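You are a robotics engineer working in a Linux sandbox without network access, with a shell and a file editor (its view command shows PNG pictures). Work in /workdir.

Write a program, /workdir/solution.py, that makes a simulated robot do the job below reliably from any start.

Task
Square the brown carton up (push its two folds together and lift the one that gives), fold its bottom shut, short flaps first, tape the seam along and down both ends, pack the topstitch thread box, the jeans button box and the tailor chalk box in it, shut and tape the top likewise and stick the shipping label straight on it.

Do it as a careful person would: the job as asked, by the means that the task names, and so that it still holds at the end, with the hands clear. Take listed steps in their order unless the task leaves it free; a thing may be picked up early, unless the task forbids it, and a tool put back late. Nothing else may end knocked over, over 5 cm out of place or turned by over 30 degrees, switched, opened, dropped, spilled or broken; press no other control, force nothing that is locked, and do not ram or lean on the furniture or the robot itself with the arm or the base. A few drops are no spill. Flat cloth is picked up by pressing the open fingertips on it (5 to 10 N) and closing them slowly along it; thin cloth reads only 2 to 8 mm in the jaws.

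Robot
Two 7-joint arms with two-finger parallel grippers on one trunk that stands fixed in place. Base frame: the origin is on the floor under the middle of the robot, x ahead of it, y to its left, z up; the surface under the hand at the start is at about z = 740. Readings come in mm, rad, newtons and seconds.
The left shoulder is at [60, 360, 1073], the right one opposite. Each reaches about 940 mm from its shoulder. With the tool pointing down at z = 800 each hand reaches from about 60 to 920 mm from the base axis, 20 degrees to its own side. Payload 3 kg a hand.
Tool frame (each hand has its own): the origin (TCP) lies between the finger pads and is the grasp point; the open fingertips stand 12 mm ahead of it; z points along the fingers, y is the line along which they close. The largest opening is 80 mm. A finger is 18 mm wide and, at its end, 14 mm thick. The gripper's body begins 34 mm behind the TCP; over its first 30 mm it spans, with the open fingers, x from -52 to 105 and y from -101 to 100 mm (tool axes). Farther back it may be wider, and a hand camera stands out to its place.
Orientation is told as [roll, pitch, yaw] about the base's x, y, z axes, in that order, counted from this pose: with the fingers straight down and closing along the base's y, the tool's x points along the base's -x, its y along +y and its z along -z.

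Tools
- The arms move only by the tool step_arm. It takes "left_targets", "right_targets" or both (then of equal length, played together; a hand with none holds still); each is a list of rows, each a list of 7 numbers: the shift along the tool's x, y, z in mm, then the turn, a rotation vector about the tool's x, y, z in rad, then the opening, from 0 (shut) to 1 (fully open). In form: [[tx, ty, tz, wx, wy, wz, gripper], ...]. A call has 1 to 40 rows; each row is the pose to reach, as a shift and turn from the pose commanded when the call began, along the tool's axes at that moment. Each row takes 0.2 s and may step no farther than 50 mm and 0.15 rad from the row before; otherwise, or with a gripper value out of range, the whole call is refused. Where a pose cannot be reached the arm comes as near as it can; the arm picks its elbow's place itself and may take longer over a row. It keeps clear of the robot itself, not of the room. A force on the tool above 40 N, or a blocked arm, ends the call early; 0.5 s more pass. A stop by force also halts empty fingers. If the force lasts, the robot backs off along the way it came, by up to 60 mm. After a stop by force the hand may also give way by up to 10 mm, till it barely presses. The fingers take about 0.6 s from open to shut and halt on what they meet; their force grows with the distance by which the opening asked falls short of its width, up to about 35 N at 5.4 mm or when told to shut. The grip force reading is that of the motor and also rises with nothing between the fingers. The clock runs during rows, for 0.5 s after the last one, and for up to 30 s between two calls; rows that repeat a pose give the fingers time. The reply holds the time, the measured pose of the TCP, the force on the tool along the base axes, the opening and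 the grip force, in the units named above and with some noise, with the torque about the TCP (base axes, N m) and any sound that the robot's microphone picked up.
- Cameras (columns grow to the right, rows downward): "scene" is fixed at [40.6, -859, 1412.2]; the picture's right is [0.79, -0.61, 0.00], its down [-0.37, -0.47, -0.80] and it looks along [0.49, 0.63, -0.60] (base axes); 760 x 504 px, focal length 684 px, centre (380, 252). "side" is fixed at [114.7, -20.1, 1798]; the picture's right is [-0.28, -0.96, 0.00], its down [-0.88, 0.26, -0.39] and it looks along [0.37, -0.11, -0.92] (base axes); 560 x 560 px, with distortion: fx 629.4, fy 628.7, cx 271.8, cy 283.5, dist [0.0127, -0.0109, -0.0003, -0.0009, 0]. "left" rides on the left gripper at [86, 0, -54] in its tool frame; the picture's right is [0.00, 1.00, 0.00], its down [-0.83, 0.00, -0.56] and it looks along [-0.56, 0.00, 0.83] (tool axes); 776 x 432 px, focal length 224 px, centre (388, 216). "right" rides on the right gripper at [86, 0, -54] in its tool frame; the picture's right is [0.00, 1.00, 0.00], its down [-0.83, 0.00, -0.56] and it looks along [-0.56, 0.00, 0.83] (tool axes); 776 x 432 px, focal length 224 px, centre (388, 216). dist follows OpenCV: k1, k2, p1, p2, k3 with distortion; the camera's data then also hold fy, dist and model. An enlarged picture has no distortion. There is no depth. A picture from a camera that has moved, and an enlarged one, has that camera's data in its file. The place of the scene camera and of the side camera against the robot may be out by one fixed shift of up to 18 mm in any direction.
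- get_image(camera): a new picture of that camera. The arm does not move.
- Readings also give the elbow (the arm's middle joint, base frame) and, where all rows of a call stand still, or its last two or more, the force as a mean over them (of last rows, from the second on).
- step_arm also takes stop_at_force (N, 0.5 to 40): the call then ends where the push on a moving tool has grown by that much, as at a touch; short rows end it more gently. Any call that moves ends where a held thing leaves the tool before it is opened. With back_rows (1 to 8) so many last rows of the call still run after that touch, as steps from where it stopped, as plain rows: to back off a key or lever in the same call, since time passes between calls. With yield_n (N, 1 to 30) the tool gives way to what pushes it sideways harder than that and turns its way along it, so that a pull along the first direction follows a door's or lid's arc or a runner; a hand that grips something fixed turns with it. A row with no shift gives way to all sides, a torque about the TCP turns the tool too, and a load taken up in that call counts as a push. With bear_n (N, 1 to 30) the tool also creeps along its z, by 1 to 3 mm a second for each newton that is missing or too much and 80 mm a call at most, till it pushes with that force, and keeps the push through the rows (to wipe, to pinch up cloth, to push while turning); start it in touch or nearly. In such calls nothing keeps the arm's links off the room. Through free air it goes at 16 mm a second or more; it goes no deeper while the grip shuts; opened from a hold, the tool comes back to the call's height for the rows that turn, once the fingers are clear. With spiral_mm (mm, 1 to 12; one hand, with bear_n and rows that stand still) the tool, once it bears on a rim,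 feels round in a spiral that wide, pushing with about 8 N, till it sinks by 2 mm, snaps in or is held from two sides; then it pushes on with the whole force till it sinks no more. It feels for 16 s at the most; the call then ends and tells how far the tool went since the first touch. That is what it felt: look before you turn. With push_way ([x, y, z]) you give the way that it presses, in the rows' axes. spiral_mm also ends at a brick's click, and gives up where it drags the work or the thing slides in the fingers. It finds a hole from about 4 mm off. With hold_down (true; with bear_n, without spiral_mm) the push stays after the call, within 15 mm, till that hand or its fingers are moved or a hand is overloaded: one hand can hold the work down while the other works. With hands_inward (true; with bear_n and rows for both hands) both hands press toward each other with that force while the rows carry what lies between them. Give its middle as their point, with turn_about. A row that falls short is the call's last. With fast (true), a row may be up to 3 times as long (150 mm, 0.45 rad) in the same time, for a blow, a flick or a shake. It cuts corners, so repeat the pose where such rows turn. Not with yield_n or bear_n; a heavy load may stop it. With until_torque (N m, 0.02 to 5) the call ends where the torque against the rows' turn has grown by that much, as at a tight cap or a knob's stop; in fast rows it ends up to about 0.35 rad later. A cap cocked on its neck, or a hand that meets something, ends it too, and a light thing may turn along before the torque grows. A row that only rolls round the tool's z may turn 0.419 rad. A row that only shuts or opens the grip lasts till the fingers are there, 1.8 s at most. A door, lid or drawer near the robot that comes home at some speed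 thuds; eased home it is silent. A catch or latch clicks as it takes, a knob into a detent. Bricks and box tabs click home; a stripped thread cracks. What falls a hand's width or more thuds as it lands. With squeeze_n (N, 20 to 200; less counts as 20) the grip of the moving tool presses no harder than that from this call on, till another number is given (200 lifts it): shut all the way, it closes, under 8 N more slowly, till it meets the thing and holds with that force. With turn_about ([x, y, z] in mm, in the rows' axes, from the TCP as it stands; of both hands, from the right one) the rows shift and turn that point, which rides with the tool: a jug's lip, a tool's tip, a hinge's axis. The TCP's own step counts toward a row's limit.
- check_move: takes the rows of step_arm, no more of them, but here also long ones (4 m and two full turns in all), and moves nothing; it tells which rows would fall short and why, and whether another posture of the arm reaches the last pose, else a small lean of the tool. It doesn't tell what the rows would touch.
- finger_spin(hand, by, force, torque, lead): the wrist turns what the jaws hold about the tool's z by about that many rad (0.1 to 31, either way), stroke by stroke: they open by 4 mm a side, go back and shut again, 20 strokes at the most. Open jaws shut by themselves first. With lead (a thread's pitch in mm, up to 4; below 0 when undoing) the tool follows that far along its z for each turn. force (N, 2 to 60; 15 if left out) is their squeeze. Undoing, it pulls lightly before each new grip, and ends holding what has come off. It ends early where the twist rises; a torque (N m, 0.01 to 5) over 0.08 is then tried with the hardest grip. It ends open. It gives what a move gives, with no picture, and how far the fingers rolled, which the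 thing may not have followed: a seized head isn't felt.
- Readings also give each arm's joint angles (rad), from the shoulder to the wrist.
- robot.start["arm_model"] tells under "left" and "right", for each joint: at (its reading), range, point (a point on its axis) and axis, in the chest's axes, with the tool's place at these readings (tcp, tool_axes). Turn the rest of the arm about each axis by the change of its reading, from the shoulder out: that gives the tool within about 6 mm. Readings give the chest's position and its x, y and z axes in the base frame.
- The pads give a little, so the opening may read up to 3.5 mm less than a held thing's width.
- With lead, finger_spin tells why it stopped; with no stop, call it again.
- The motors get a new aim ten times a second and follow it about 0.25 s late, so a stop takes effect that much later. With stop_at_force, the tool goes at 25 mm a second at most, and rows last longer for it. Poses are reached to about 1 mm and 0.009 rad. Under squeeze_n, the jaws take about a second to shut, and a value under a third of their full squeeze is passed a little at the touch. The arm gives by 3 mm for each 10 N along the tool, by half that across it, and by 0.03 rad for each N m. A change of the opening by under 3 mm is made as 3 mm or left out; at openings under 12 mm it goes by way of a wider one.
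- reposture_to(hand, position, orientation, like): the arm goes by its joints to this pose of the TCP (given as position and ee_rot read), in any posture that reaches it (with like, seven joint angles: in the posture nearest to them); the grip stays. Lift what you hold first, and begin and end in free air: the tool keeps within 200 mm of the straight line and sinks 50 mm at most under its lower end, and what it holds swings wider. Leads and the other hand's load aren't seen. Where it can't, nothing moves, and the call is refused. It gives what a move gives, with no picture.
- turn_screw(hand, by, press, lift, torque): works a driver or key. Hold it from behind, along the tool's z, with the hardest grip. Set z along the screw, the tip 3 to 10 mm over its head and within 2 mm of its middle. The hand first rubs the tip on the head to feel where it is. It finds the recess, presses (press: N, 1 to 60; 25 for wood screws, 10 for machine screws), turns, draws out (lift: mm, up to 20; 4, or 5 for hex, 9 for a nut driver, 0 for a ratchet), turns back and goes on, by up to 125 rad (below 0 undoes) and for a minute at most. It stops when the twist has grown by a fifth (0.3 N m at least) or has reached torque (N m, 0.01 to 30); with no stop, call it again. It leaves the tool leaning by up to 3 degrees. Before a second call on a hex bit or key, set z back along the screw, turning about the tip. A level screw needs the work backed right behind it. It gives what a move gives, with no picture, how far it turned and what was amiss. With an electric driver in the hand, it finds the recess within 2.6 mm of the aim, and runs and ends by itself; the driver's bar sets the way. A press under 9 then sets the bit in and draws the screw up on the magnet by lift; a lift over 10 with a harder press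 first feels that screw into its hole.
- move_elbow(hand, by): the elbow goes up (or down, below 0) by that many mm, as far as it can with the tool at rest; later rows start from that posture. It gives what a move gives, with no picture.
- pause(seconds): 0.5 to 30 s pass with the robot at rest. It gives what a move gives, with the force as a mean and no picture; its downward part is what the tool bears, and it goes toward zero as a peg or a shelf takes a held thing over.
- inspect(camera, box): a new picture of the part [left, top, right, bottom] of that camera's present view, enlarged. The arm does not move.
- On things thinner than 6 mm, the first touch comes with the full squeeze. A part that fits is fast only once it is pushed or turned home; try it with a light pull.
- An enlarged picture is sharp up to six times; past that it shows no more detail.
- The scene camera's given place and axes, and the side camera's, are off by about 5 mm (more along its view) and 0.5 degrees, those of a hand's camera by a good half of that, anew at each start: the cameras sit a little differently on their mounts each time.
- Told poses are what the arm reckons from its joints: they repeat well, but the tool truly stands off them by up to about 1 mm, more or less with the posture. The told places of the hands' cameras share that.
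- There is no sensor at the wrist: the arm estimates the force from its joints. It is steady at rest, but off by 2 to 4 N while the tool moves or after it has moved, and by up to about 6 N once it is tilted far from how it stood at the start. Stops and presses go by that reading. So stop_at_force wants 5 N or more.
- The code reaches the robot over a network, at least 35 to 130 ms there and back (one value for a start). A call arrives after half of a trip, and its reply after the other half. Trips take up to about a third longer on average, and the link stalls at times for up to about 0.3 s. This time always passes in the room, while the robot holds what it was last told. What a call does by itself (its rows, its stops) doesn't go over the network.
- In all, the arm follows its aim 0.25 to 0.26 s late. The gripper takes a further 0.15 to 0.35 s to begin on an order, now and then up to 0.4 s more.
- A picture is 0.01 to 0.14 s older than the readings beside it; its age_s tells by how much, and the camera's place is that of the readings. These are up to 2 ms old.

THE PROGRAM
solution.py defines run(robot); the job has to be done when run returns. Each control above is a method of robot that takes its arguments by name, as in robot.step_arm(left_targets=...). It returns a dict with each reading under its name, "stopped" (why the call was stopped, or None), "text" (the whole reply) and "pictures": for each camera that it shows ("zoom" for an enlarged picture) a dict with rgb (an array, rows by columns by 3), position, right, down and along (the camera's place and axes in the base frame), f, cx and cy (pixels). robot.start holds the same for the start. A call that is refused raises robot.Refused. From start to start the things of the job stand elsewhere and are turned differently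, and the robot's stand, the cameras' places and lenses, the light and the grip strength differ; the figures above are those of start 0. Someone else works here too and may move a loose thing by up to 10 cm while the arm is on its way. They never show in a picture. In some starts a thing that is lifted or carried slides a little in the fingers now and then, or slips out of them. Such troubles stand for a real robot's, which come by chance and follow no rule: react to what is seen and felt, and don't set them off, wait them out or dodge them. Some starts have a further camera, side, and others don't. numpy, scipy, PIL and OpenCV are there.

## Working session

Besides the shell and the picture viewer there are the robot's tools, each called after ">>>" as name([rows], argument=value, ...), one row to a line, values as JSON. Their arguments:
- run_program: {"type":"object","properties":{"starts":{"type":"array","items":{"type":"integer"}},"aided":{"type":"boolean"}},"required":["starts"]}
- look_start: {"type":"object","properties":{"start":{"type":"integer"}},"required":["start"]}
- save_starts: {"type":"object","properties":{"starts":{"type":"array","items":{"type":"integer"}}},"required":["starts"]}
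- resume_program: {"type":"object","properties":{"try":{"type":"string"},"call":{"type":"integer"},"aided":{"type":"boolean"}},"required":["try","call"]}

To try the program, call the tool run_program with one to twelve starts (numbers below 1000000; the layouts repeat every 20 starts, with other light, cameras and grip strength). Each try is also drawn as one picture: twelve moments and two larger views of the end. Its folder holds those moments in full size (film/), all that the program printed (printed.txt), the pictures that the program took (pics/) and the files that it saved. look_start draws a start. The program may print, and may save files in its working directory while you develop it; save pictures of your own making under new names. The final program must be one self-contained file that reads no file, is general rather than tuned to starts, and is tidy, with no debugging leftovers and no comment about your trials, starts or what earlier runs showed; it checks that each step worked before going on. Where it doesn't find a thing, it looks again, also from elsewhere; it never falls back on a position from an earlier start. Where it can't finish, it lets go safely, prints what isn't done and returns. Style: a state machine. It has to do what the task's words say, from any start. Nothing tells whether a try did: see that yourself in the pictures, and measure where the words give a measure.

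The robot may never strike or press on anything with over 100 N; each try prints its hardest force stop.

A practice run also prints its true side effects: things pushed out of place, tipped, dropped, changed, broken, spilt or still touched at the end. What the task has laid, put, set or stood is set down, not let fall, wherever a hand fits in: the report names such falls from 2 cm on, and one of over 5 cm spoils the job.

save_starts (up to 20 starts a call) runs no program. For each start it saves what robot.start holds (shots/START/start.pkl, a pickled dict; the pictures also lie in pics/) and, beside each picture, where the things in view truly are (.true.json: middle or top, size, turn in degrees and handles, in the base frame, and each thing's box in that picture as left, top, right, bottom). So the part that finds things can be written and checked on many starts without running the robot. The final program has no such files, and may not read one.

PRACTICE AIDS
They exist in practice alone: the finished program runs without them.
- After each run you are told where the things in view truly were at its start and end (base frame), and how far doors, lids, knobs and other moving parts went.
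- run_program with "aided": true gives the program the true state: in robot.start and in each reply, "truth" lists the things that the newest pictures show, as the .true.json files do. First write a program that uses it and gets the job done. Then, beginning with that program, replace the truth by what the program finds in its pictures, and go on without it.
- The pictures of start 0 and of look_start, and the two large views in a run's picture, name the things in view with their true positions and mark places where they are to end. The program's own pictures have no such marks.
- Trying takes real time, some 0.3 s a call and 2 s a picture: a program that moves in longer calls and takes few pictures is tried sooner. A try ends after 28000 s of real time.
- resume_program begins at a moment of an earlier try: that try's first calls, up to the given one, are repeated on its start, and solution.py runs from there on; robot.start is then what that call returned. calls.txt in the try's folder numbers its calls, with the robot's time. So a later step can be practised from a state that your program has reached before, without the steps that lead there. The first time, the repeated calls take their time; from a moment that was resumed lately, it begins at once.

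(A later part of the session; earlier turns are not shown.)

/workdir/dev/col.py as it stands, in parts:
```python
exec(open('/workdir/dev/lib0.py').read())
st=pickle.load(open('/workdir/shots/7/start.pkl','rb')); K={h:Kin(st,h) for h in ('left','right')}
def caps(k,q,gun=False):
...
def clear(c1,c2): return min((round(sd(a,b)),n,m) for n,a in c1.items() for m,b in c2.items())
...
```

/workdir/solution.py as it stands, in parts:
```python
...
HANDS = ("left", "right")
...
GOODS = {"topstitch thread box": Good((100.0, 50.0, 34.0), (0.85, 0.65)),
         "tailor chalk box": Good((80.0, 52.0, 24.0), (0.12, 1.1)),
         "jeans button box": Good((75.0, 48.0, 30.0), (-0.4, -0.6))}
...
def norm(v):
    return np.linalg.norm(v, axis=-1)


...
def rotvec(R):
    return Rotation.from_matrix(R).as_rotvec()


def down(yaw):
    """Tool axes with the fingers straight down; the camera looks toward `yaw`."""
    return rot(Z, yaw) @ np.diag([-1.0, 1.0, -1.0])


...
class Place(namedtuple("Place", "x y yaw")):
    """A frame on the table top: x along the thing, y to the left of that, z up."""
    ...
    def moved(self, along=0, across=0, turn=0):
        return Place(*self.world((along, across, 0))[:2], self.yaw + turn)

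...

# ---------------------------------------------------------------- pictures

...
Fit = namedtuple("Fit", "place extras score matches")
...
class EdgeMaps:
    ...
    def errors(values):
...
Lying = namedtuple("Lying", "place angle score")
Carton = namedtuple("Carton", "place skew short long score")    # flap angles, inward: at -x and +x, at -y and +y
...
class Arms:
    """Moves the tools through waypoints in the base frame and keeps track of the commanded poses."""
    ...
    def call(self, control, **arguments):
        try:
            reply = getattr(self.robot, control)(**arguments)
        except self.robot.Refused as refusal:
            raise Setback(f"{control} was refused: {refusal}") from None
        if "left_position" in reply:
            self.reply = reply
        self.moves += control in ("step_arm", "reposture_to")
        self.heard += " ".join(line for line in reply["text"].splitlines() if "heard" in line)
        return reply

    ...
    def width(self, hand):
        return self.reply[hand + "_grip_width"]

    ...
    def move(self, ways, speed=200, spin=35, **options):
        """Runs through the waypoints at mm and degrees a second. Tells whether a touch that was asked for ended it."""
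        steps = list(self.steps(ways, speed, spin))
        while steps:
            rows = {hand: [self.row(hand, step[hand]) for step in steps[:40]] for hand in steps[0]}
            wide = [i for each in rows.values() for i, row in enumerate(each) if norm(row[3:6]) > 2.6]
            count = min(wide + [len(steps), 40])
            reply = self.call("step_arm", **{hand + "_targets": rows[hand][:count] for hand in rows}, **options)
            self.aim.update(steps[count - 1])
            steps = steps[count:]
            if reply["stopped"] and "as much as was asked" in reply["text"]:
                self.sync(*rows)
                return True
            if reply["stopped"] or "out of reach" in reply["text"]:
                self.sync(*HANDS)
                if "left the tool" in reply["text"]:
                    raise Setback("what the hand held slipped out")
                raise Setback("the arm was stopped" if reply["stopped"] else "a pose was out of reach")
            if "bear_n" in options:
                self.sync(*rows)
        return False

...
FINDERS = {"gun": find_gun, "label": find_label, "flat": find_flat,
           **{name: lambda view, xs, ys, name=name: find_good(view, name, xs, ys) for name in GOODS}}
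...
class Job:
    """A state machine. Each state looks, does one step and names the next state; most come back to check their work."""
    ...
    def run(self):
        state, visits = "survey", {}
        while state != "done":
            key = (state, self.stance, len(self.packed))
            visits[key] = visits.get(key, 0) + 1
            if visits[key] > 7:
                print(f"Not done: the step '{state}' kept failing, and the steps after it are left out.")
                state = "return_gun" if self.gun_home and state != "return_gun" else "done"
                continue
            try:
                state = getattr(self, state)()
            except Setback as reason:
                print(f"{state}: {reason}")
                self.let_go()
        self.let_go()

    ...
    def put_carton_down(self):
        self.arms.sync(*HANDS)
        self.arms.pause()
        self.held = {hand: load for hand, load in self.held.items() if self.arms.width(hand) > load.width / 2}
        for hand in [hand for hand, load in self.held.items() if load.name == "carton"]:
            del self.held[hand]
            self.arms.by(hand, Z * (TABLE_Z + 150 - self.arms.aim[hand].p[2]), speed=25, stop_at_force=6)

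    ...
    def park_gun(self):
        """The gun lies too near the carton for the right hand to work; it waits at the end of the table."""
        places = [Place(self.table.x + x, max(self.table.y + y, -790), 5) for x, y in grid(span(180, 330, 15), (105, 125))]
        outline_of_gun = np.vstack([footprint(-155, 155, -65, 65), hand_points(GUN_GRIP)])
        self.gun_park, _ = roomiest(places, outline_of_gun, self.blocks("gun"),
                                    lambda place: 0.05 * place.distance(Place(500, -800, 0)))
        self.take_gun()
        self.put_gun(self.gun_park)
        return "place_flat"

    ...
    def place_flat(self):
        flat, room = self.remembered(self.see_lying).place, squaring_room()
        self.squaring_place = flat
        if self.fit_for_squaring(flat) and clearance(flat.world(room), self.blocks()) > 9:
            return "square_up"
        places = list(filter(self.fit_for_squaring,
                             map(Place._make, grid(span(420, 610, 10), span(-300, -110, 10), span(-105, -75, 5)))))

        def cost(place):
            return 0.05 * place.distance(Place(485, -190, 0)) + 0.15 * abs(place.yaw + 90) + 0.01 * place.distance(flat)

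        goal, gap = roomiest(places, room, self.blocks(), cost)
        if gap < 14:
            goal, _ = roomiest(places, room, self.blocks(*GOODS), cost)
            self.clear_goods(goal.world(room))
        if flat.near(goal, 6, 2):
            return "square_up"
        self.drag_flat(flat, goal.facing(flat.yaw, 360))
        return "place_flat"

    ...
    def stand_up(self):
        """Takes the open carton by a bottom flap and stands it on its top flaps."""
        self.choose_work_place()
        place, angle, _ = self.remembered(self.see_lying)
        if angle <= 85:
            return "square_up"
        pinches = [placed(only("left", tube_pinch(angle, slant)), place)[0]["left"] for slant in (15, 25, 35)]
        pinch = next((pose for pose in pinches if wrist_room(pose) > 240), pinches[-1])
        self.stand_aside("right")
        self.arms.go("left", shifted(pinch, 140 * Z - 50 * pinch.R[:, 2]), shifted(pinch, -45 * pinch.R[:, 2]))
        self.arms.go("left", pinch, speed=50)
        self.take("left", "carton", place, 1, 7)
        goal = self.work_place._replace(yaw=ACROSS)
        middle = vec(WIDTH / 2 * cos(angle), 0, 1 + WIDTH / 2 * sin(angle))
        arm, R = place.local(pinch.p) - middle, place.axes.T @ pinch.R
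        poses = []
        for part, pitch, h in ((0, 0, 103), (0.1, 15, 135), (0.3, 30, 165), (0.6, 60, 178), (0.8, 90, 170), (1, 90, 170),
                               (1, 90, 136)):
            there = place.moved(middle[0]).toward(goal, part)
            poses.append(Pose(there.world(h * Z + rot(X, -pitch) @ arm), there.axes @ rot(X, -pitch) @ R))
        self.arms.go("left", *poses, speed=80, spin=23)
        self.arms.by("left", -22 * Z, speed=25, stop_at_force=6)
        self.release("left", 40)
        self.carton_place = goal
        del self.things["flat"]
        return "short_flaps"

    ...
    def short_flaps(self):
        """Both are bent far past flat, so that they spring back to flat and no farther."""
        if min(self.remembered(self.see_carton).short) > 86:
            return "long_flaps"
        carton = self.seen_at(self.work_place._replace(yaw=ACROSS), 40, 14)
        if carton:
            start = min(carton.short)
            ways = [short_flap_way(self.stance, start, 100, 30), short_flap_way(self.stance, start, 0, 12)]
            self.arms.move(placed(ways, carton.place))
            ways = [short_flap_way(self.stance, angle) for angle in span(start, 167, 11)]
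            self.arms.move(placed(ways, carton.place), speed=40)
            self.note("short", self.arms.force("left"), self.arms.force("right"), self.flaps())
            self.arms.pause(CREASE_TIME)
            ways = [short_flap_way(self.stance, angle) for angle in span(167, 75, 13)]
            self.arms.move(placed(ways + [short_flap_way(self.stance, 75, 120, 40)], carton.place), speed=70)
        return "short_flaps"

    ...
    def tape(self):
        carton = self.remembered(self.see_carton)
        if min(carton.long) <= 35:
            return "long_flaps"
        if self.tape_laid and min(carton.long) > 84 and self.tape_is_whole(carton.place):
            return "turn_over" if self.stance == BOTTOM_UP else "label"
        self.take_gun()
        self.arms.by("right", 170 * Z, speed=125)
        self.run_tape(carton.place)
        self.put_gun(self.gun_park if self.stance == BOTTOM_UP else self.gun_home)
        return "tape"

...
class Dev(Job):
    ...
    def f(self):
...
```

>>> run_program(starts=[0,5,11,14,18,2], aided=true)

```text
start 0: the program ran to its end; ended at 1 s after 1 calls; force stops 0; side effects: none; picture: runs/066_start0/film.png
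truly, at the start (base frame, mm): brown carton middle [402.0, -168.0, 742.0], turned -87.0 degrees; topstitch thread box middle [355.0, 170.0, 757.0], turned 100.0 degrees; brown carton inside top [358.0, -170.0, 818.0], turned -87.0 degrees; jeans button box middle [499.0, 115.0, 755.0], turned -80.0 degrees; tailor chalk box middle [446.0, 3.0, 752.0], turned 171.0 degrees; shipping label middle [582.0, -14.0, 815.0], turned -92.0 degrees; brown carton back top flap middle [498.0, -313.0, 751.0], turned to 0.0 degrees (shut 90.0, open 0.0); label feeder middle [608.0, -15.0, 777.0], turned -92.0 degrees; brown carton front top flap middle [491.0, -163.0, 742.0], turned to 0.0 degrees (shut 90.0, open 0.0); brown carton back wall middle [409.0, -317.0, 751.0], turned to 178.0 degrees (shut 90.0, open 0.0); brown carton left top flap middle [485.0, -128.0, 748.0], turned to 0.0 degrees (shut 90.0, open 0.0); brown carton left wall middle [401.0, -133.0, 748.0], turned to 2.0 degrees (shut 90.0, open 0.0); brown carton right top flap middle [496.0, -348.0, 744.0], turned to -0.0 degrees (shut 90.0, open 0.0); brown carton right wall middle [411.0, -353.0, 744.0], turned to 2.0 degrees (shut 90.0, open 0.0); brown carton back bottom flap middle [321.0, -322.0, 751.0], turned to 0.0 degrees (shut 90.0, open 0.0); brown carton front bottom flap middle [314.0, -172.0, 742.0], turned to 0.0 degrees (shut 90.0, open 0.0)
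truly, at the end (base frame, mm): brown carton middle [402.0, -168.0, 742.0], turned -87.0 degrees; topstitch thread box middle [355.0, 170.0, 757.0], turned 100.0 degrees; brown carton inside top [358.0, -170.0, 818.0], turned -87.0 degrees; jeans button box middle [499.0, 115.0, 755.0], turned -80.0 degrees; tailor chalk box middle [446.0, 3.0, 752.0], turned 171.0 degrees; shipping label middle [582.0, -14.0, 815.0], turned -92.0 degrees; brown carton back top flap middle [498.0, -313.0, 751.0], turned to 0.0 degrees (shut 90.0, open 0.0); brown carton front top flap middle [491.0, -163.0, 742.0], turned to 0.0 degrees (shut 90.0, open 0.0); brown carton back wall middle [409.0, -317.0, 751.0], turned to 178.0 degrees (shut 90.0, open 0.0); brown carton left top flap middle [485.0, -128.0, 748.0], turned to 0.0 degrees (shut 90.0, open 0.0); brown carton left wall middle [401.0, -133.0, 748.0], turned to 2.0 degrees (shut 90.0, open 0.0); brown carton right top flap middle [496.0, -348.0, 744.0], turned to -0.0 degrees (shut 90.0, open 0.0); brown carton right wall middle [411.0, -353.0, 744.0], turned to 2.0 degrees (shut 90.0, open 0.0); brown carton back bottom flap middle [321.0, -322.0, 751.0], turned to 0.0 degrees (shut 90.0, open 0.0); label feeder middle [608.0, -15.0, 777.0], turned -92.0 degrees; brown carton front bottom flap middle [314.0, -172.0, 742.0], turned to 0.0 degrees (shut 90.0, open 0.0)
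truly, parts that move: brown carton back top flap turns from 90 (shut) to 0 (open) degrees: 0 at the start, 0 to 0 on the way, 0 at the end; brown carton front top flap turns from 90 (shut) to 0 (open) degrees: 0 at the start, 0 to 0 on the way, 0 at the end; brown carton back wall turns from 90 (shut) to 0 (open) degrees: 178 at the start, 178 to 178 on the way, 178 at the end; brown carton left top flap turns from 90 (shut) to 0 (open) degrees: 0 at the start, 0 to 0 on the way, 0 at the end; brown carton left wall turns from 90 (shut) to 0 (open) degrees: 2 at the start, 2 to 2 on the way, 2 at the end; brown carton right top flap turns from 90 (shut) to 0 (open) degrees: -0 at the start, -0 to -0 on the way, -0 at the end; brown carton right wall turns from 90 (shut) to 0 (open) degrees: 2 at the start, 2 to 2 on the way, 2 at the end; brown carton back bottom flap turns from 90 (shut) to 0 (open) degrees: 0 at the start, 0 to 0 on the way, 0 at the end
[0] surveyTraceback (most recent call last):
  File "solution.py", line 765, in travel
    self.rise(hand)
    ~~~~~~~~~^^^^^^
  File "solution.py", line 761, in rise
    self.move([low])
    ~~~~~~~~~^^^^^^^
  File "solution.py", line 731, in move
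    reply = self.call("step_arm", **{hand + "_targets": rows[hand][:count] for hand in rows}, **options)
  File "solution.py", line 1770, in call
    LAST[n] = t["centre"]
              ~^^^^^^^^^^
KeyError: 'centre'
END t=1 calls=1 fails=[]

start 5: the program ran to its end; ended at 1 s after 1 calls; force stops 0; side effects: none; picture: runs/066_start5/film.png
truly, at the start (base frame, mm): brown carton middle [434.0, -121.0, 742.0], turned -110.0 degrees; topstitch thread box middle [316.0, 88.0, 757.0], turned 5.0 degrees; brown carton inside top [392.0, -106.0, 818.0], turned -110.0 degrees; jeans button box middle [504.0, 209.0, 755.0], turned -3.0 degrees; tailor chalk box middle [340.0, 180.0, 752.0], turned -8.0 degrees; shipping label middle [512.0, 93.0, 815.0], turned -80.0 degrees; carton leaflet middle [798.0, -293.0, 873.0], turned -96.0 degrees; label feeder middle [537.0, 98.0, 777.0], turned -80.0 degrees; brown carton back top flap middle [466.0, -293.0, 751.0], turned to 0.0 degrees (shut 90.0, open 0.0); brown carton front top flap middle [518.0, -152.0, 742.0], turned to 0.0 degrees (shut 90.0, open 0.0); brown carton left top flap middle [526.0, -118.0, 748.0], turned to 0.0 degrees (shut 90.0, open 0.0); brown carton back wall middle [382.0, -262.0, 751.0], turned to 178.0 degrees (shut 90.0, open 0.0); brown carton left wall middle [446.0, -89.0, 748.0], turned to 2.0 degrees (shut 90.0, open 0.0)
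truly, at the end (base frame, mm): brown carton middle [434.0, -121.0, 742.0], turned -110.0 degrees; topstitch thread box middle [316.0, 88.0, 757.0], turned 5.0 degrees; brown carton inside top [392.0, -106.0, 818.0], turned -110.0 degrees; jeans button box middle [504.0, 209.0, 755.0], turned -3.0 degrees; tailor chalk box middle [340.0, 180.0, 752.0], turned -8.0 degrees; shipping label middle [512.0, 93.0, 815.0], turned -80.0 degrees; carton leaflet middle [798.0, -293.0, 873.0], turned -96.0 degrees; label feeder middle [537.0, 98.0, 777.0], turned -80.0 degrees; brown carton back top flap middle [466.0, -293.0, 751.0], turned to 0.0 degrees (shut 90.0, open 0.0); brown carton front top flap middle [518.0, -152.0, 742.0], turned to 0.0 degrees (shut 90.0, open 0.0); brown carton left top flap middle [526.0, -118.0, 748.0], turned to 0.0 degrees (shut 90.0, open 0.0); brown carton back wall middle [382.0, -262.0, 751.0], turned to 178.0 degrees (shut 90.0, open 0.0); brown carton left wall middle [446.0, -89.0, 748.0], turned to 2.0 degrees (shut 90.0, open 0.0)
truly, parts that move: brown carton back top flap turns from 90 (shut) to 0 (open) degrees: 0 at the start, 0 to 0 on the way, 0 at the end; brown carton front top flap turns from 90 (shut) to 0 (open) degrees: 0 at the start, 0 to 0 on the way, 0 at the end; brown carton left top flap turns from 90 (shut) to 0 (open) degrees: 0 at the start, 0 to 0 on the way, 0 at the end; brown carton back wall turns from 90 (shut) to 0 (open) degrees: 178 at the start, 178 to 178 on the way, 178 at the end; brown carton left wall turns from 90 (shut) to 0 (open) degrees: 2 at the start, 2 to 2 on the way, 2 at the end
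[0] surveyTraceback (most recent call last):
  File "solution.py", line 765, in travel
    self.rise(hand)
    ~~~~~~~~~^^^^^^
  File "solution.py", line 761, in rise
    self.move([low])
    ~~~~~~~~~^^^^^^^
  File "solution.py", line 731, in move
    reply = self.call("step_arm", **{hand + "_targets": rows[hand][:count] for hand in rows}, **options)
  File "solution.py", line 1770, in call
    LAST[n] = t["centre"]
              ~^^^^^^^^^^
KeyError: 'centre'
END t=1 calls=1 fails=[]

start 11: the program ran to its end; ended at 1 s after 1 calls; force stops 0; side effects: none; picture: runs/066_start11/film.png
truly, at the start (base frame, mm): brown carton middle [439.0, -85.0, 742.0], turned 7.0 degrees; topstitch thread box middle [520.0, 358.0, 757.0], turned 53.0 degrees; brown carton inside top [444.0, -129.0, 818.0], turned 7.0 degrees; jeans button box middle [312.0, 310.0, 755.0], turned -33.0 degrees; tailor chalk box middle [402.0, 216.0, 752.0], turned -90.0 degrees; shipping label middle [605.0, 178.0, 815.0], turned -103.0 degrees; brown carton front bottom flap middle [450.0, -173.0, 742.0], turned to 0.0 degrees (shut 90.0, open 0.0); brown carton back bottom flap middle [598.0, -155.0, 751.0], turned to 0.0 degrees (shut 90.0, open 0.0); brown carton left bottom flap middle [414.0, -174.0, 748.0], turned to 0.0 degrees (shut 90.0, open 0.0); brown carton back wall middle [588.0, -67.0, 751.0], turned to 178.0 degrees (shut 90.0, open 0.0); brown carton left wall middle [404.0, -89.0, 748.0], turned to 2.0 degrees (shut 90.0, open 0.0); brown carton front top flap middle [428.0, 3.0, 742.0], turned to 0.0 degrees (shut 90.0, open 0.0); brown carton left top flap middle [394.0, -5.0, 748.0], turned to 0.0 degrees (shut 90.0, open 0.0); brown carton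 back top flap middle [577.0, 21.0, 751.0], turned to 0.0 degrees (shut 90.0, open 0.0); carton leaflet middle [816.0, -162.0, 873.0], turned -92.0 degrees; red tape gun middle [530.0, -471.0, 769.0], turned 7.0 degrees
truly, at the end (base frame, mm): brown carton middle [439.0, -85.0, 742.0], turned 7.0 degrees; topstitch thread box middle [520.0, 358.0, 757.0], turned 53.0 degrees; brown carton inside top [444.0, -129.0, 818.0], turned 7.0 degrees; jeans button box middle [312.0, 310.0, 755.0], turned -33.0 degrees; tailor chalk box middle [402.0, 216.0, 752.0], turned -90.0 degrees; shipping label middle [605.0, 178.0, 815.0], turned -103.0 degrees; brown carton front bottom flap middle [450.0, -173.0, 742.0], turned to 0.0 degrees (shut 90.0, open 0.0); brown carton back bottom flap middle [598.0, -155.0, 751.0], turned to 0.0 degrees (shut 90.0, open 0.0); brown carton left bottom flap middle [414.0, -174.0, 748.0], turned to 0.0 degrees (shut 90.0, open 0.0); brown carton back wall middle [588.0, -67.0, 751.0], turned to 178.0 degrees (shut 90.0, open 0.0); brown carton left wall middle [404.0, -89.0, 748.0], turned to 2.0 degrees (shut 90.0, open 0.0); brown carton front top flap middle [428.0, 3.0, 742.0], turned to 0.0 degrees (shut 90.0, open 0.0); brown carton left top flap middle [394.0, -5.0, 748.0], turned to 0.0 degrees (shut 90.0, open 0.0); brown carton back top flap middle [577.0, 21.0, 751.0], turned to 0.0 degrees (shut 90.0, open 0.0); carton leaflet middle [816.0, -162.0, 873.0], turned -92.0 degrees; red tape gun middle [530.0, -471.0, 769.0], turned 7.0 degrees
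truly, parts that move: brown carton front bottom flap turns from 90 (shut) to 0 (open) degrees: 0 at the start, 0 to 0 on the way, 0 at the end; brown carton back bottom flap turns from 90 (shut) to 0 (open) degrees: 0 at the start, 0 to 0 on the way, 0 at the end; brown carton left bottom flap turns from 90 (shut) to 0 (open) degrees: 0 at the start, 0 to 0 on the way, 0 at the end; brown carton back wall turns from 90 (shut) to 0 (open) degrees: 178 at the start, 178 to 178 on the way, 178 at the end; brown carton left wall turns from 90 (shut) to 0 (open) degrees: 2 at the start, 2 to 2 on the way, 2 at the end; brown carton front top flap turns from 90 (shut) to 0 (open) degrees: 0 at the start, 0 to 0 on the way, 0 at the end; brown carton left top flap turns from 90 (shut) to 0 (open) degrees: 0 at the start, 0 to 0 on the way, 0 at the end; brown carton back top flap turns from 90 (shut) to 0 (open) degrees: 0 at the start, 0 to 0 on the way, 0 at the end
[0] surveyTraceback (most recent call last):
  File "solution.py", line 1228, in survey
    self.stand_aside("left")
    ~~~~~~~~~~~~~~~~^^^^^^^^
  File "solution.py", line 1153, in stand_aside
    self.arms.travel(hand, look_pose(vec(480, 420 * SIDE[hand] - 130, TABLE_Z), 0, 72, 460))
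    ~~~~~~~~~~~~~~~~^^^^^^^^^^^^^^^^^^^^^^^^^^^^^^^^^^^^^^^^^^^^^^^^^^^^^^^^^^^^^^^^^^^^^^^^
  File "solution.py", line 768, in travel
    reply = self.call("reposture_to", hand=hand, position=pose.p.tolist(),
                      orientation=Rotation.from_matrix(pose.R @ down(0)).as_euler("xyz").tolist(),
                      like=[float(q) for q in posture or upright_posture(hand, pose)])
  File "solution.py", line 1770, in call
    LAST[n] = t["centre"]
              ~^^^^^^^^^^
KeyError: 'centre'
END t=1 calls=1 fails=[]

start 14: the program ran to its end; ended at 1 s after 1 calls; force stops 0; side effects: none; picture: runs/066_start14/film.png
truly, at the start (base frame, mm): brown carton middle [561.0, -190.0, 742.0], turned -69.0 degrees; topstitch thread box middle [540.0, 276.0, 757.0], turned 171.0 degrees; brown carton inside top [519.0, -206.0, 818.0], turned -69.0 degrees; jeans button box middle [565.0, 9.0, 755.0], turned 25.0 degrees; tailor chalk box middle [594.0, 120.0, 752.0], turned -63.0 degrees; shipping label middle [806.0, 13.0, 815.0], turned -99.0 degrees; label feeder middle [832.0, 9.0, 777.0], turned -99.0 degrees; brown carton front bottom flap middle [478.0, -222.0, 742.0], turned to 0.0 degrees (shut 90.0, open 0.0); brown carton left bottom flap middle [469.0, -187.0, 748.0], turned to 0.0 degrees (shut 90.0, open 0.0); brown carton back bottom flap middle [531.0, -362.0, 751.0], turned to 0.0 degrees (shut 90.0, open 0.0); brown carton left wall middle [549.0, -157.0, 748.0], turned to 2.0 degrees (shut 90.0, open 0.0); brown carton back wall middle [614.0, -330.0, 751.0], turned to 178.0 degrees (shut 90.0, open 0.0); brown carton left top flap middle [628.0, -127.0, 748.0], turned to 0.0 degrees (shut 90.0, open 0.0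); brown carton right bottom flap middle [547.0, -393.0, 744.0], turned to -0.0 degrees (shut 90.0, open 0.0); brown carton right wall middle [627.0, -363.0, 744.0], turned to 2.0 degrees (shut 90.0, open 0.0); brown carton front top flap middle [644.0, -159.0, 742.0], turned to 0.0 degrees (shut 90.0, open 0.0)
truly, at the end (base frame, mm): brown carton middle [561.0, -190.0, 742.0], turned -69.0 degrees; topstitch thread box middle [540.0, 276.0, 757.0], turned 171.0 degrees; brown carton inside top [519.0, -206.0, 818.0], turned -69.0 degrees; jeans button box middle [565.0, 9.0, 755.0], turned 25.0 degrees; tailor chalk box middle [594.0, 120.0, 752.0], turned -63.0 degrees; shipping label middle [806.0, 13.0, 815.0], turned -99.0 degrees; brown carton front bottom flap middle [478.0, -222.0, 742.0], turned to 0.0 degrees (shut 90.0, open 0.0); brown carton left bottom flap middle [469.0, -187.0, 748.0], turned to 0.0 degrees (shut 90.0, open 0.0); brown carton back bottom flap middle [531.0, -362.0, 751.0], turned to 0.0 degrees (shut 90.0, open 0.0); brown carton left wall middle [549.0, -157.0, 748.0], turned to 2.0 degrees (shut 90.0, open 0.0); brown carton back wall middle [614.0, -330.0, 751.0], turned to 178.0 degrees (shut 90.0, open 0.0); brown carton right bottom flap middle [547.0, -393.0, 744.0], turned to -0.0 degrees (shut 90.0, open 0.0); brown carton right wall middle [627.0, -363.0, 744.0], turned to 2.0 degrees (shut 90.0, open 0.0); brown carton left top flap middle [628.0, -127.0, 748.0], turned to 0.0 degrees (shut 90.0, open 0.0); brown carton front top flap middle [644.0, -159.0, 742.0], turned to 0.0 degrees (shut 90.0, open 0.0); brown carton back top flap middle [697.0, -299.0, 751.0], turned to 0.0 degrees (shut 90.0, open 0.0)
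truly, parts that move: brown carton front bottom flap turns from 90 (shut) to 0 (open) degrees: 0 at the start, 0 to 0 on the way, 0 at the end; brown carton left bottom flap turns from 90 (shut) to 0 (open) degrees: 0 at the start, 0 to 0 on the way, 0 at the end; brown carton back bottom flap turns from 90 (shut) to 0 (open) degrees: 0 at the start, 0 to 0 on the way, 0 at the end; brown carton left wall turns from 90 (shut) to 0 (open) degrees: 2 at the start, 2 to 2 on the way, 2 at the end; brown carton back wall turns from 90 (shut) to 0 (open) degrees: 178 at the start, 178 to 178 on the way, 178 at the end; brown carton left top flap turns from 90 (shut) to 0 (open) degrees: 0 at the start, 0 to 0 on the way, 0 at the end; brown carton right bottom flap turns from 90 (shut) to 0 (open) degrees: -0 at the start, -0 to -0 on the way, -0 at the end; brown carton right wall turns from 90 (shut) to 0 (open) degrees: 2 at the start, 2 to 2 on the way, 2 at the end
[0] surveyTraceback (most recent call last):
  File "solution.py", line 765, in travel
    self.rise(hand)
    ~~~~~~~~~^^^^^^
  File "solution.py", line 761, in rise
    self.move([low])
    ~~~~~~~~~^^^^^^^
  File "solution.py", line 731, in move
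    reply = self.call("step_arm", **{hand + "_targets": rows[hand][:count] for hand in rows}, **options)
  File "solution.py", line 1770, in call
    LAST[n] = t["centre"]
              ~^^^^^^^^^^
KeyError: 'centre'
END t=1 calls=1 fails=[]

start 18: the program ran to its end; ended at 1 s after 1 calls; force stops 0; side effects: none; picture: runs/066_start18/film.png
truly, at the start (base frame, mm): brown carton middle [346.0, -50.0, 742.0], turned -87.0 degrees; topstitch thread box middle [487.0, 326.0, 757.0], turned 90.0 degrees; brown carton inside top [301.0, -53.0, 818.0], turned -87.0 degrees; jeans button box middle [377.0, 271.0, 755.0], turned -122.0 degrees; tailor chalk box middle [394.0, 134.0, 752.0], turned 82.0 degrees; shipping label middle [596.0, 195.0, 815.0], turned -79.0 degrees; carton leaflet middle [733.0, -147.0, 873.0], turned -94.0 degrees; brown carton back top flap middle [442.0, -195.0, 751.0], turned to 0.0 degrees (shut 90.0, open 0.0); label feeder middle [621.0, 200.0, 777.0], turned -79.0 degrees; brown carton front top flap middle [435.0, -46.0, 742.0], turned to 0.0 degrees (shut 90.0, open 0.0); brown carton left top flap middle [429.0, -11.0, 748.0], turned to 0.0 degrees (shut 90.0, open 0.0); brown carton back wall middle [354.0, -200.0, 751.0], turned to 178.0 degrees (shut 90.0, open 0.0); brown carton left wall middle [344.0, -15.0, 748.0], turned to 2.0 degrees (shut 90.0, open 0.0)
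truly, at the end (base frame, mm): brown carton middle [346.0, -50.0, 742.0], turned -87.0 degrees; topstitch thread box middle [487.0, 326.0, 757.0], turned 90.0 degrees; brown carton inside top [301.0, -53.0, 818.0], turned -87.0 degrees; jeans button box middle [377.0, 271.0, 755.0], turned -122.0 degrees; tailor chalk box middle [394.0, 134.0, 752.0], turned 82.0 degrees; shipping label middle [596.0, 195.0, 815.0], turned -79.0 degrees; carton leaflet middle [733.0, -147.0, 873.0], turned -94.0 degrees; brown carton back top flap middle [442.0, -195.0, 751.0], turned to 0.0 degrees (shut 90.0, open 0.0); brown carton front top flap middle [435.0, -46.0, 742.0], turned to 0.0 degrees (shut 90.0, open 0.0); brown carton left top flap middle [429.0, -11.0, 748.0], turned to 0.0 degrees (shut 90.0, open 0.0); label feeder middle [621.0, 200.0, 777.0], turned -79.0 degrees; brown carton back wall middle [354.0, -200.0, 751.0], turned to 178.0 degrees (shut 90.0, open 0.0); brown carton left wall middle [344.0, -15.0, 748.0], turned to 2.0 degrees (shut 90.0, open 0.0)
truly, parts that move: brown carton back top flap turns from 90 (shut) to 0 (open) degrees: 0 at the start, 0 to 0 on the way, 0 at the end; brown carton front top flap turns from 90 (shut) to 0 (open) degrees: 0 at the start, 0 to 0 on the way, 0 at the end; brown carton left top flap turns from 90 (shut) to 0 (open) degrees: 0 at the start, 0 to 0 on the way, 0 at the end; brown carton back wall turns from 90 (shut) to 0 (open) degrees: 178 at the start, 178 to 178 on the way, 178 at the end; brown carton left wall turns from 90 (shut) to 0 (open) degrees: 2 at the start, 2 to 2 on the way, 2 at the end
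[0] surveyTraceback (most recent call last):
  File "solution.py", line 765, in travel
    self.rise(hand)
    ~~~~~~~~~^^^^^^
  File "solution.py", line 761, in rise
    self.move([low])
    ~~~~~~~~~^^^^^^^
  File "solution.py", line 731, in move
    reply = self.call("step_arm", **{hand + "_targets": rows[hand][:count] for hand in rows}, **options)
  File "solution.py", line 1770, in call
    LAST[n] = t["centre"]
              ~^^^^^^^^^^
KeyError: 'centre'
END t=1 calls=1 fails=[]

start 2: the program ran to its end; ended at 1 s after 1 calls; force stops 0; side effects: none; picture: runs/066_start2/film.png
truly, at the start (base frame, mm): brown carton middle [460.0, -181.0, 742.0], turned -90.0 degrees; topstitch thread box middle [519.0, -17.0, 757.0], turned 168.0 degrees; brown carton inside top [416.0, -181.0, 818.0], turned -90.0 degrees; jeans button box middle [390.0, -15.0, 755.0], turned -4.0 degrees; tailor chalk box middle [554.0, 108.0, 752.0], turned -10.0 degrees; shipping label middle [645.0, 30.0, 815.0], turned -90.0 degrees; brown carton back bottom flap middle [370.0, -330.0, 751.0], turned to 0.0 degrees (shut 90.0, open 0.0); brown carton back wall middle [459.0, -331.0, 751.0], turned to 178.0 degrees (shut 90.0, open 0.0); label feeder middle [671.0, 30.0, 777.0], turned -90.0 degrees; brown carton back top flap middle [548.0, -332.0, 751.0], turned to 0.0 degrees (shut 90.0, open 0.0); brown carton front bottom flap middle [371.0, -180.0, 742.0], turned to 0.0 degrees (shut 90.0, open 0.0); brown carton left bottom flap middle [375.0, -145.0, 748.0], turned to 0.0 degrees (shut 90.0, open 0.0); brown carton left wall middle [460.0, -146.0, 748.0], turned to 2.0 degrees (shut 90.0, open 0.0); brown carton front top flap middle [549.0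, -182.0, 742.0], turned to 0.0 degrees (shut 90.0, open 0.0); brown carton left top flap middle [545.0, -147.0, 748.0], turned to 0.0 degrees (shut 90.0, open 0.0); red tape gun middle [519.0, -621.0, 769.0], turned 10.0 degrees
truly, at the end (base frame, mm): brown carton middle [460.0, -181.0, 742.0], turned -90.0 degrees; topstitch thread box middle [519.0, -17.0, 757.0], turned 168.0 degrees; brown carton inside top [416.0, -181.0, 818.0], turned -90.0 degrees; jeans button box middle [390.0, -15.0, 755.0], turned -4.0 degrees; tailor chalk box middle [554.0, 108.0, 752.0], turned -10.0 degrees; shipping label middle [645.0, 30.0, 815.0], turned -90.0 degrees; brown carton back bottom flap middle [370.0, -330.0, 751.0], turned to 0.0 degrees (shut 90.0, open 0.0); brown carton back wall middle [459.0, -331.0, 751.0], turned to 178.0 degrees (shut 90.0, open 0.0); brown carton back top flap middle [548.0, -332.0, 751.0], turned to 0.0 degrees (shut 90.0, open 0.0); brown carton front bottom flap middle [371.0, -180.0, 742.0], turned to 0.0 degrees (shut 90.0, open 0.0); brown carton left bottom flap middle [375.0, -145.0, 748.0], turned to 0.0 degrees (shut 90.0, open 0.0); brown carton left wall middle [460.0, -146.0, 748.0], turned to 2.0 degrees (shut 90.0, open 0.0); label feeder middle [671.0, 30.0, 777.0], turned -90.0 degrees; brown carton front top flap middle [549.0, -182.0, 742.0], turned to 0.0 degrees (shut 90.0, open 0.0); brown carton left top flap middle [545.0, -147.0, 748.0], turned to 0.0 degrees (shut 90.0, open 0.0); red tape gun middle [519.0, -621.0, 769.0], turned 10.0 degrees
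truly, parts that move: brown carton back bottom flap turns from 90 (shut) to 0 (open) degrees: 0 at the start, 0 to 0 on the way, 0 at the end; brown carton back wall turns from 90 (shut) to 0 (open) degrees: 178 at the start, 178 to 178 on the way, 178 at the end; brown carton back top flap turns from 90 (shut) to 0 (open) degrees: 0 at the start, 0 to 0 on the way, 0 at the end; brown carton front bottom flap turns from 90 (shut) to 0 (open) degrees: 0 at the start, 0 to 0 on the way, 0 at the end; brown carton left bottom flap turns from 90 (shut) to 0 (open) degrees: 0 at the start, 0 to 0 on the way, 0 at the end; brown carton left wall turns from 90 (shut) to 0 (open) degrees: 2 at the start, 2 to 2 on the way, 2 at the end; brown carton front top flap turns from 90 (shut) to 0 (open) degrees: 0 at the start, 0 to 0 on the way, 0 at the end; brown carton left top flap turns from 90 (shut) to 0 (open) degrees: 0 at the start, 0 to 0 on the way, 0 at the end
[0] surveyTraceback (most recent call last):
  File "solution.py", line 765, in travel
    self.rise(hand)
    ~~~~~~~~~^^^^^^
  File "solution.py", line 761, in rise
    self.move([low])
    ~~~~~~~~~^^^^^^^
  File "solution.py", line 731, in move
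    reply = self.call("step_arm", **{hand + "_targets": rows[hand][:count] for hand in rows}, **options)
  File "solution.py", line 1770, in call
    LAST[n] = t["centre"]
              ~^^^^^^^^^^
KeyError: 'centre'
END t=1 calls=1 fails=[]
```

```bash
cd /workdir; dev/sub <<'E'
@@ z_dev
<<<<
        for n, t in self.truth.items():
====
        for n, t in self.truth.items():
            if "centre" not in t: continue
>>>>
E
cat > dev/mock.py <<'E'
# runs solution.py against a kinematic mock with scripted perception; catches Python errors. args: layout [fail-probability seed]
import pickle,sys,os,json,numpy as np,random,io,contextlib
src=open('/workdir/solution.py').read(); G={}; exec(src,G); globals().update(G)
LAY={s%20:{k:Place(*map(float,v)) for k,v in l.items()} for s,l in pickle.load(open('/workdir/data/lay.pkl','rb')).items()}
S0=pickle.load(open('/workdir/shots/7/start.pkl','rb')); os.makedirs('/tmp/mock',exist_ok=True); os.chdir('/tmp/mock')
TRUE=list({e['name']:e for e in pickle.load(open('/workdir/runs/065_start7/views.pkl','rb'))[-1]['truth'].values()}.values())
def trial(lay,P,seed):
    rnd=random.Random(seed); L=dict(LAY[lay]); W=dict(angle=2,short=0,long=0,tape=False); job=[None]
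    class Robot:
        class Refused(Exception): pass
        start=dict(S0)
        def __init__(s): s.r={k:v for k,v in S0.items() if k!='pictures'}; s.r.update(text='',stopped=None)
        def rep(s,**k): return {**s.r,'text':'heard: rip' if rnd.random()<.0 else '','truth':TRUE,**k}
        def set(s,h,p,R): s.r[h+'_position']=list(p); s.r[h+'_ee_rot']=Rotation.from_matrix(R@down(0)).as_euler('xyz')
        def step_arm(s,**a):
            for h in HANDS:
                rows=a.get(h+'_targets')
                if not rows: continue
                assert len(rows)<=40; prev=np.zeros(6)
                for r in np.array(rows):
                    assert norm(r[:3]-prev[:3])<=50.01 and norm(rotvec(Rotation.from_rotvec(prev[3:6]).as_matrix().T@Rotation.from_rotvec(r[3:6]).as_matrix()))<=.1501,(r,prev); prev=r
                R=Rotation.from_euler('xyz',s.r[h+'_ee_rot']).as_matrix()@down(0)
                s.set(h,s.r[h+'_position']+R@r[:3],R@Rotation.from_rotvec(r[3:6]).as_matrix())
                j=job[0]; fr=sys._getframe(); names=[]
                while fr: names.append(fr.f_code.co_name); nm=fr.f_locals.get('name'); names+=[nm] if isinstance(nm,str) else []; fr=fr.f_back
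                if r[6]>0: s.r[h+'_grip_width']=80*r[6]
                elif 'take' in names or 'label' in names:
                    s.r[h+'_grip_width']=22 if 'take_gun' in names else next((GOODS[n].size[1] for n in names if n in GOODS),0.4 if 'label' in names else 3)
            if rnd.random()<P: return s.rep(stopped='x',text=rnd.choice(['stopped','the held thing left the tool']))
            if a.get('stop_at_force') and ('square_up' in names and len(a)==2 and a['stop_at_force']==6): return s.rep(stopped='t',text='as much as was asked')
            return s.rep()
        def reposture_to(s,hand,position,orientation,like): s.set(hand,position,Rotation.from_euler('xyz',orientation).as_matrix()@down(0)); return s.rep()
        def pause(s,seconds): return s.rep()
        def get_image(s,camera): return s.rep(pictures={camera:S0['pictures'][camera]})
        def inspect(s,camera,box): return s.rep(pictures={'zoom':S0['pictures'][camera]})
    class Wi: share=1
    F=lambda p: None if rnd.random()<3*P else Fit(p,[],.9,[Wi])
    init=Job.__init__
    def spy(self,r): init(self,r); job[0]=self
    G['Job'].__init__=spy
    def cur(n): return job[0].things.get(n,L[n])
    for n in FINDERS: G['FINDERS'][n]=lambda *a,n=n,**k:F(cur(n))
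    def progress(state,**new):
        if rnd.random()>3*P and state in CALLED: W.update(new); CALLED.discard(state)
    CALLED=set()
    def lying(*a):
        progress('square_up',angle=90); return None if rnd.random()<3*P else Lying(cur('flat'),W['angle'],.9)
    def carton(views,guess,stance):
        progress('turn_over',short=0,long=0,tape=False); progress('flare',long=-40); progress('short_flaps',short=96); progress('long_flaps',long=52)
        return None if rnd.random()<3*P else Carton(guess,0,(W['short'],)*2,(W['long'],)*2,.9)
    def sealed(views,guess,stance): return None if rnd.random()<3*P else Carton(guess,0,(90,90),(90,90),.9)
    pause=Arms.pause
    def sp(self,seconds=.6):
        if seconds>2: CALLED.add(sys._getframe(1).f_code.co_name)
        pause(self,seconds)
    G['Arms'].pause=sp
    to=Job.turn_over
    def turn(self): r=to(self); W.update(short=0,long=0); return r
    G['Job'].turn_over=turn
    G.update(find_table=lambda v:L['table'],find_leaflet=lambda *a:L.get('leaflet'),find_pads=lambda *a:None,calibrate=lambda s,p:({h:np.zeros(6) for h in HANDS},{n:f.place for _,n,f in s}),
      find_lying=lying,find_carton=carton,find_sealed=sealed,tape_share=lambda *a:float(rnd.random()>3*P),find_good=lambda v,n,*a:F(job[0].carton_place.moved(turn=-90)),
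      find_stuck_label=lambda v,p:F(p.moved(25,34)))
    exec(open('/workdir/dev/mock_more.py').read(),{**globals(),**locals()})
    out=io.StringIO()
    if 'FAILS' in G: G['FAILS'].clear(); G['JOB'].clear(); G['LOG'].clear(); G['MAXFAIL']=999
    try:
        with contextlib.redirect_stdout(out),contextlib.redirect_stderr(out): G['run'](Robot())
    finally: G['Job'].__init__=init; G['Arms'].pause=pause; G['Job'].turn_over=to
    t=out.getvalue()
    print(lay,P,seed,'ERROR '+t[t.index('Traceback'):][:900] if 'Traceback' in t else 'ok '+str([l[:70] for l in t.splitlines() if 'Not done' in l]),t[-60:].strip().splitlines()[-1:])
for a in sys.argv[1:] or ['7,0,0']:
    l,p,s=a.split(','); trial(int(l),float(p),int(s))
E
echo "" > dev/mock_more.py
dev/build maxfail=3; time python3 dev/mock.py 7,0,0 2,0,0 11,0.01,1 5,0.01,2
```

```text
7 0.0 0 ok [] ['[424] return_gunEND t=0 calls=432 fails=[]']
2 0.0 0 ok [] ['END t=0 calls=887 fails=[]']
11 0.01 1 ok [] ["END t=0 calls=1339 fails=['pack']"]
5 0.01 2 ok [] ["ong_flaps', 'pack', 'pack', 'pack', 'label', 'press_label']"]
real	0m17.:00s
user	0m17.954s
sys	0m0.208s
```

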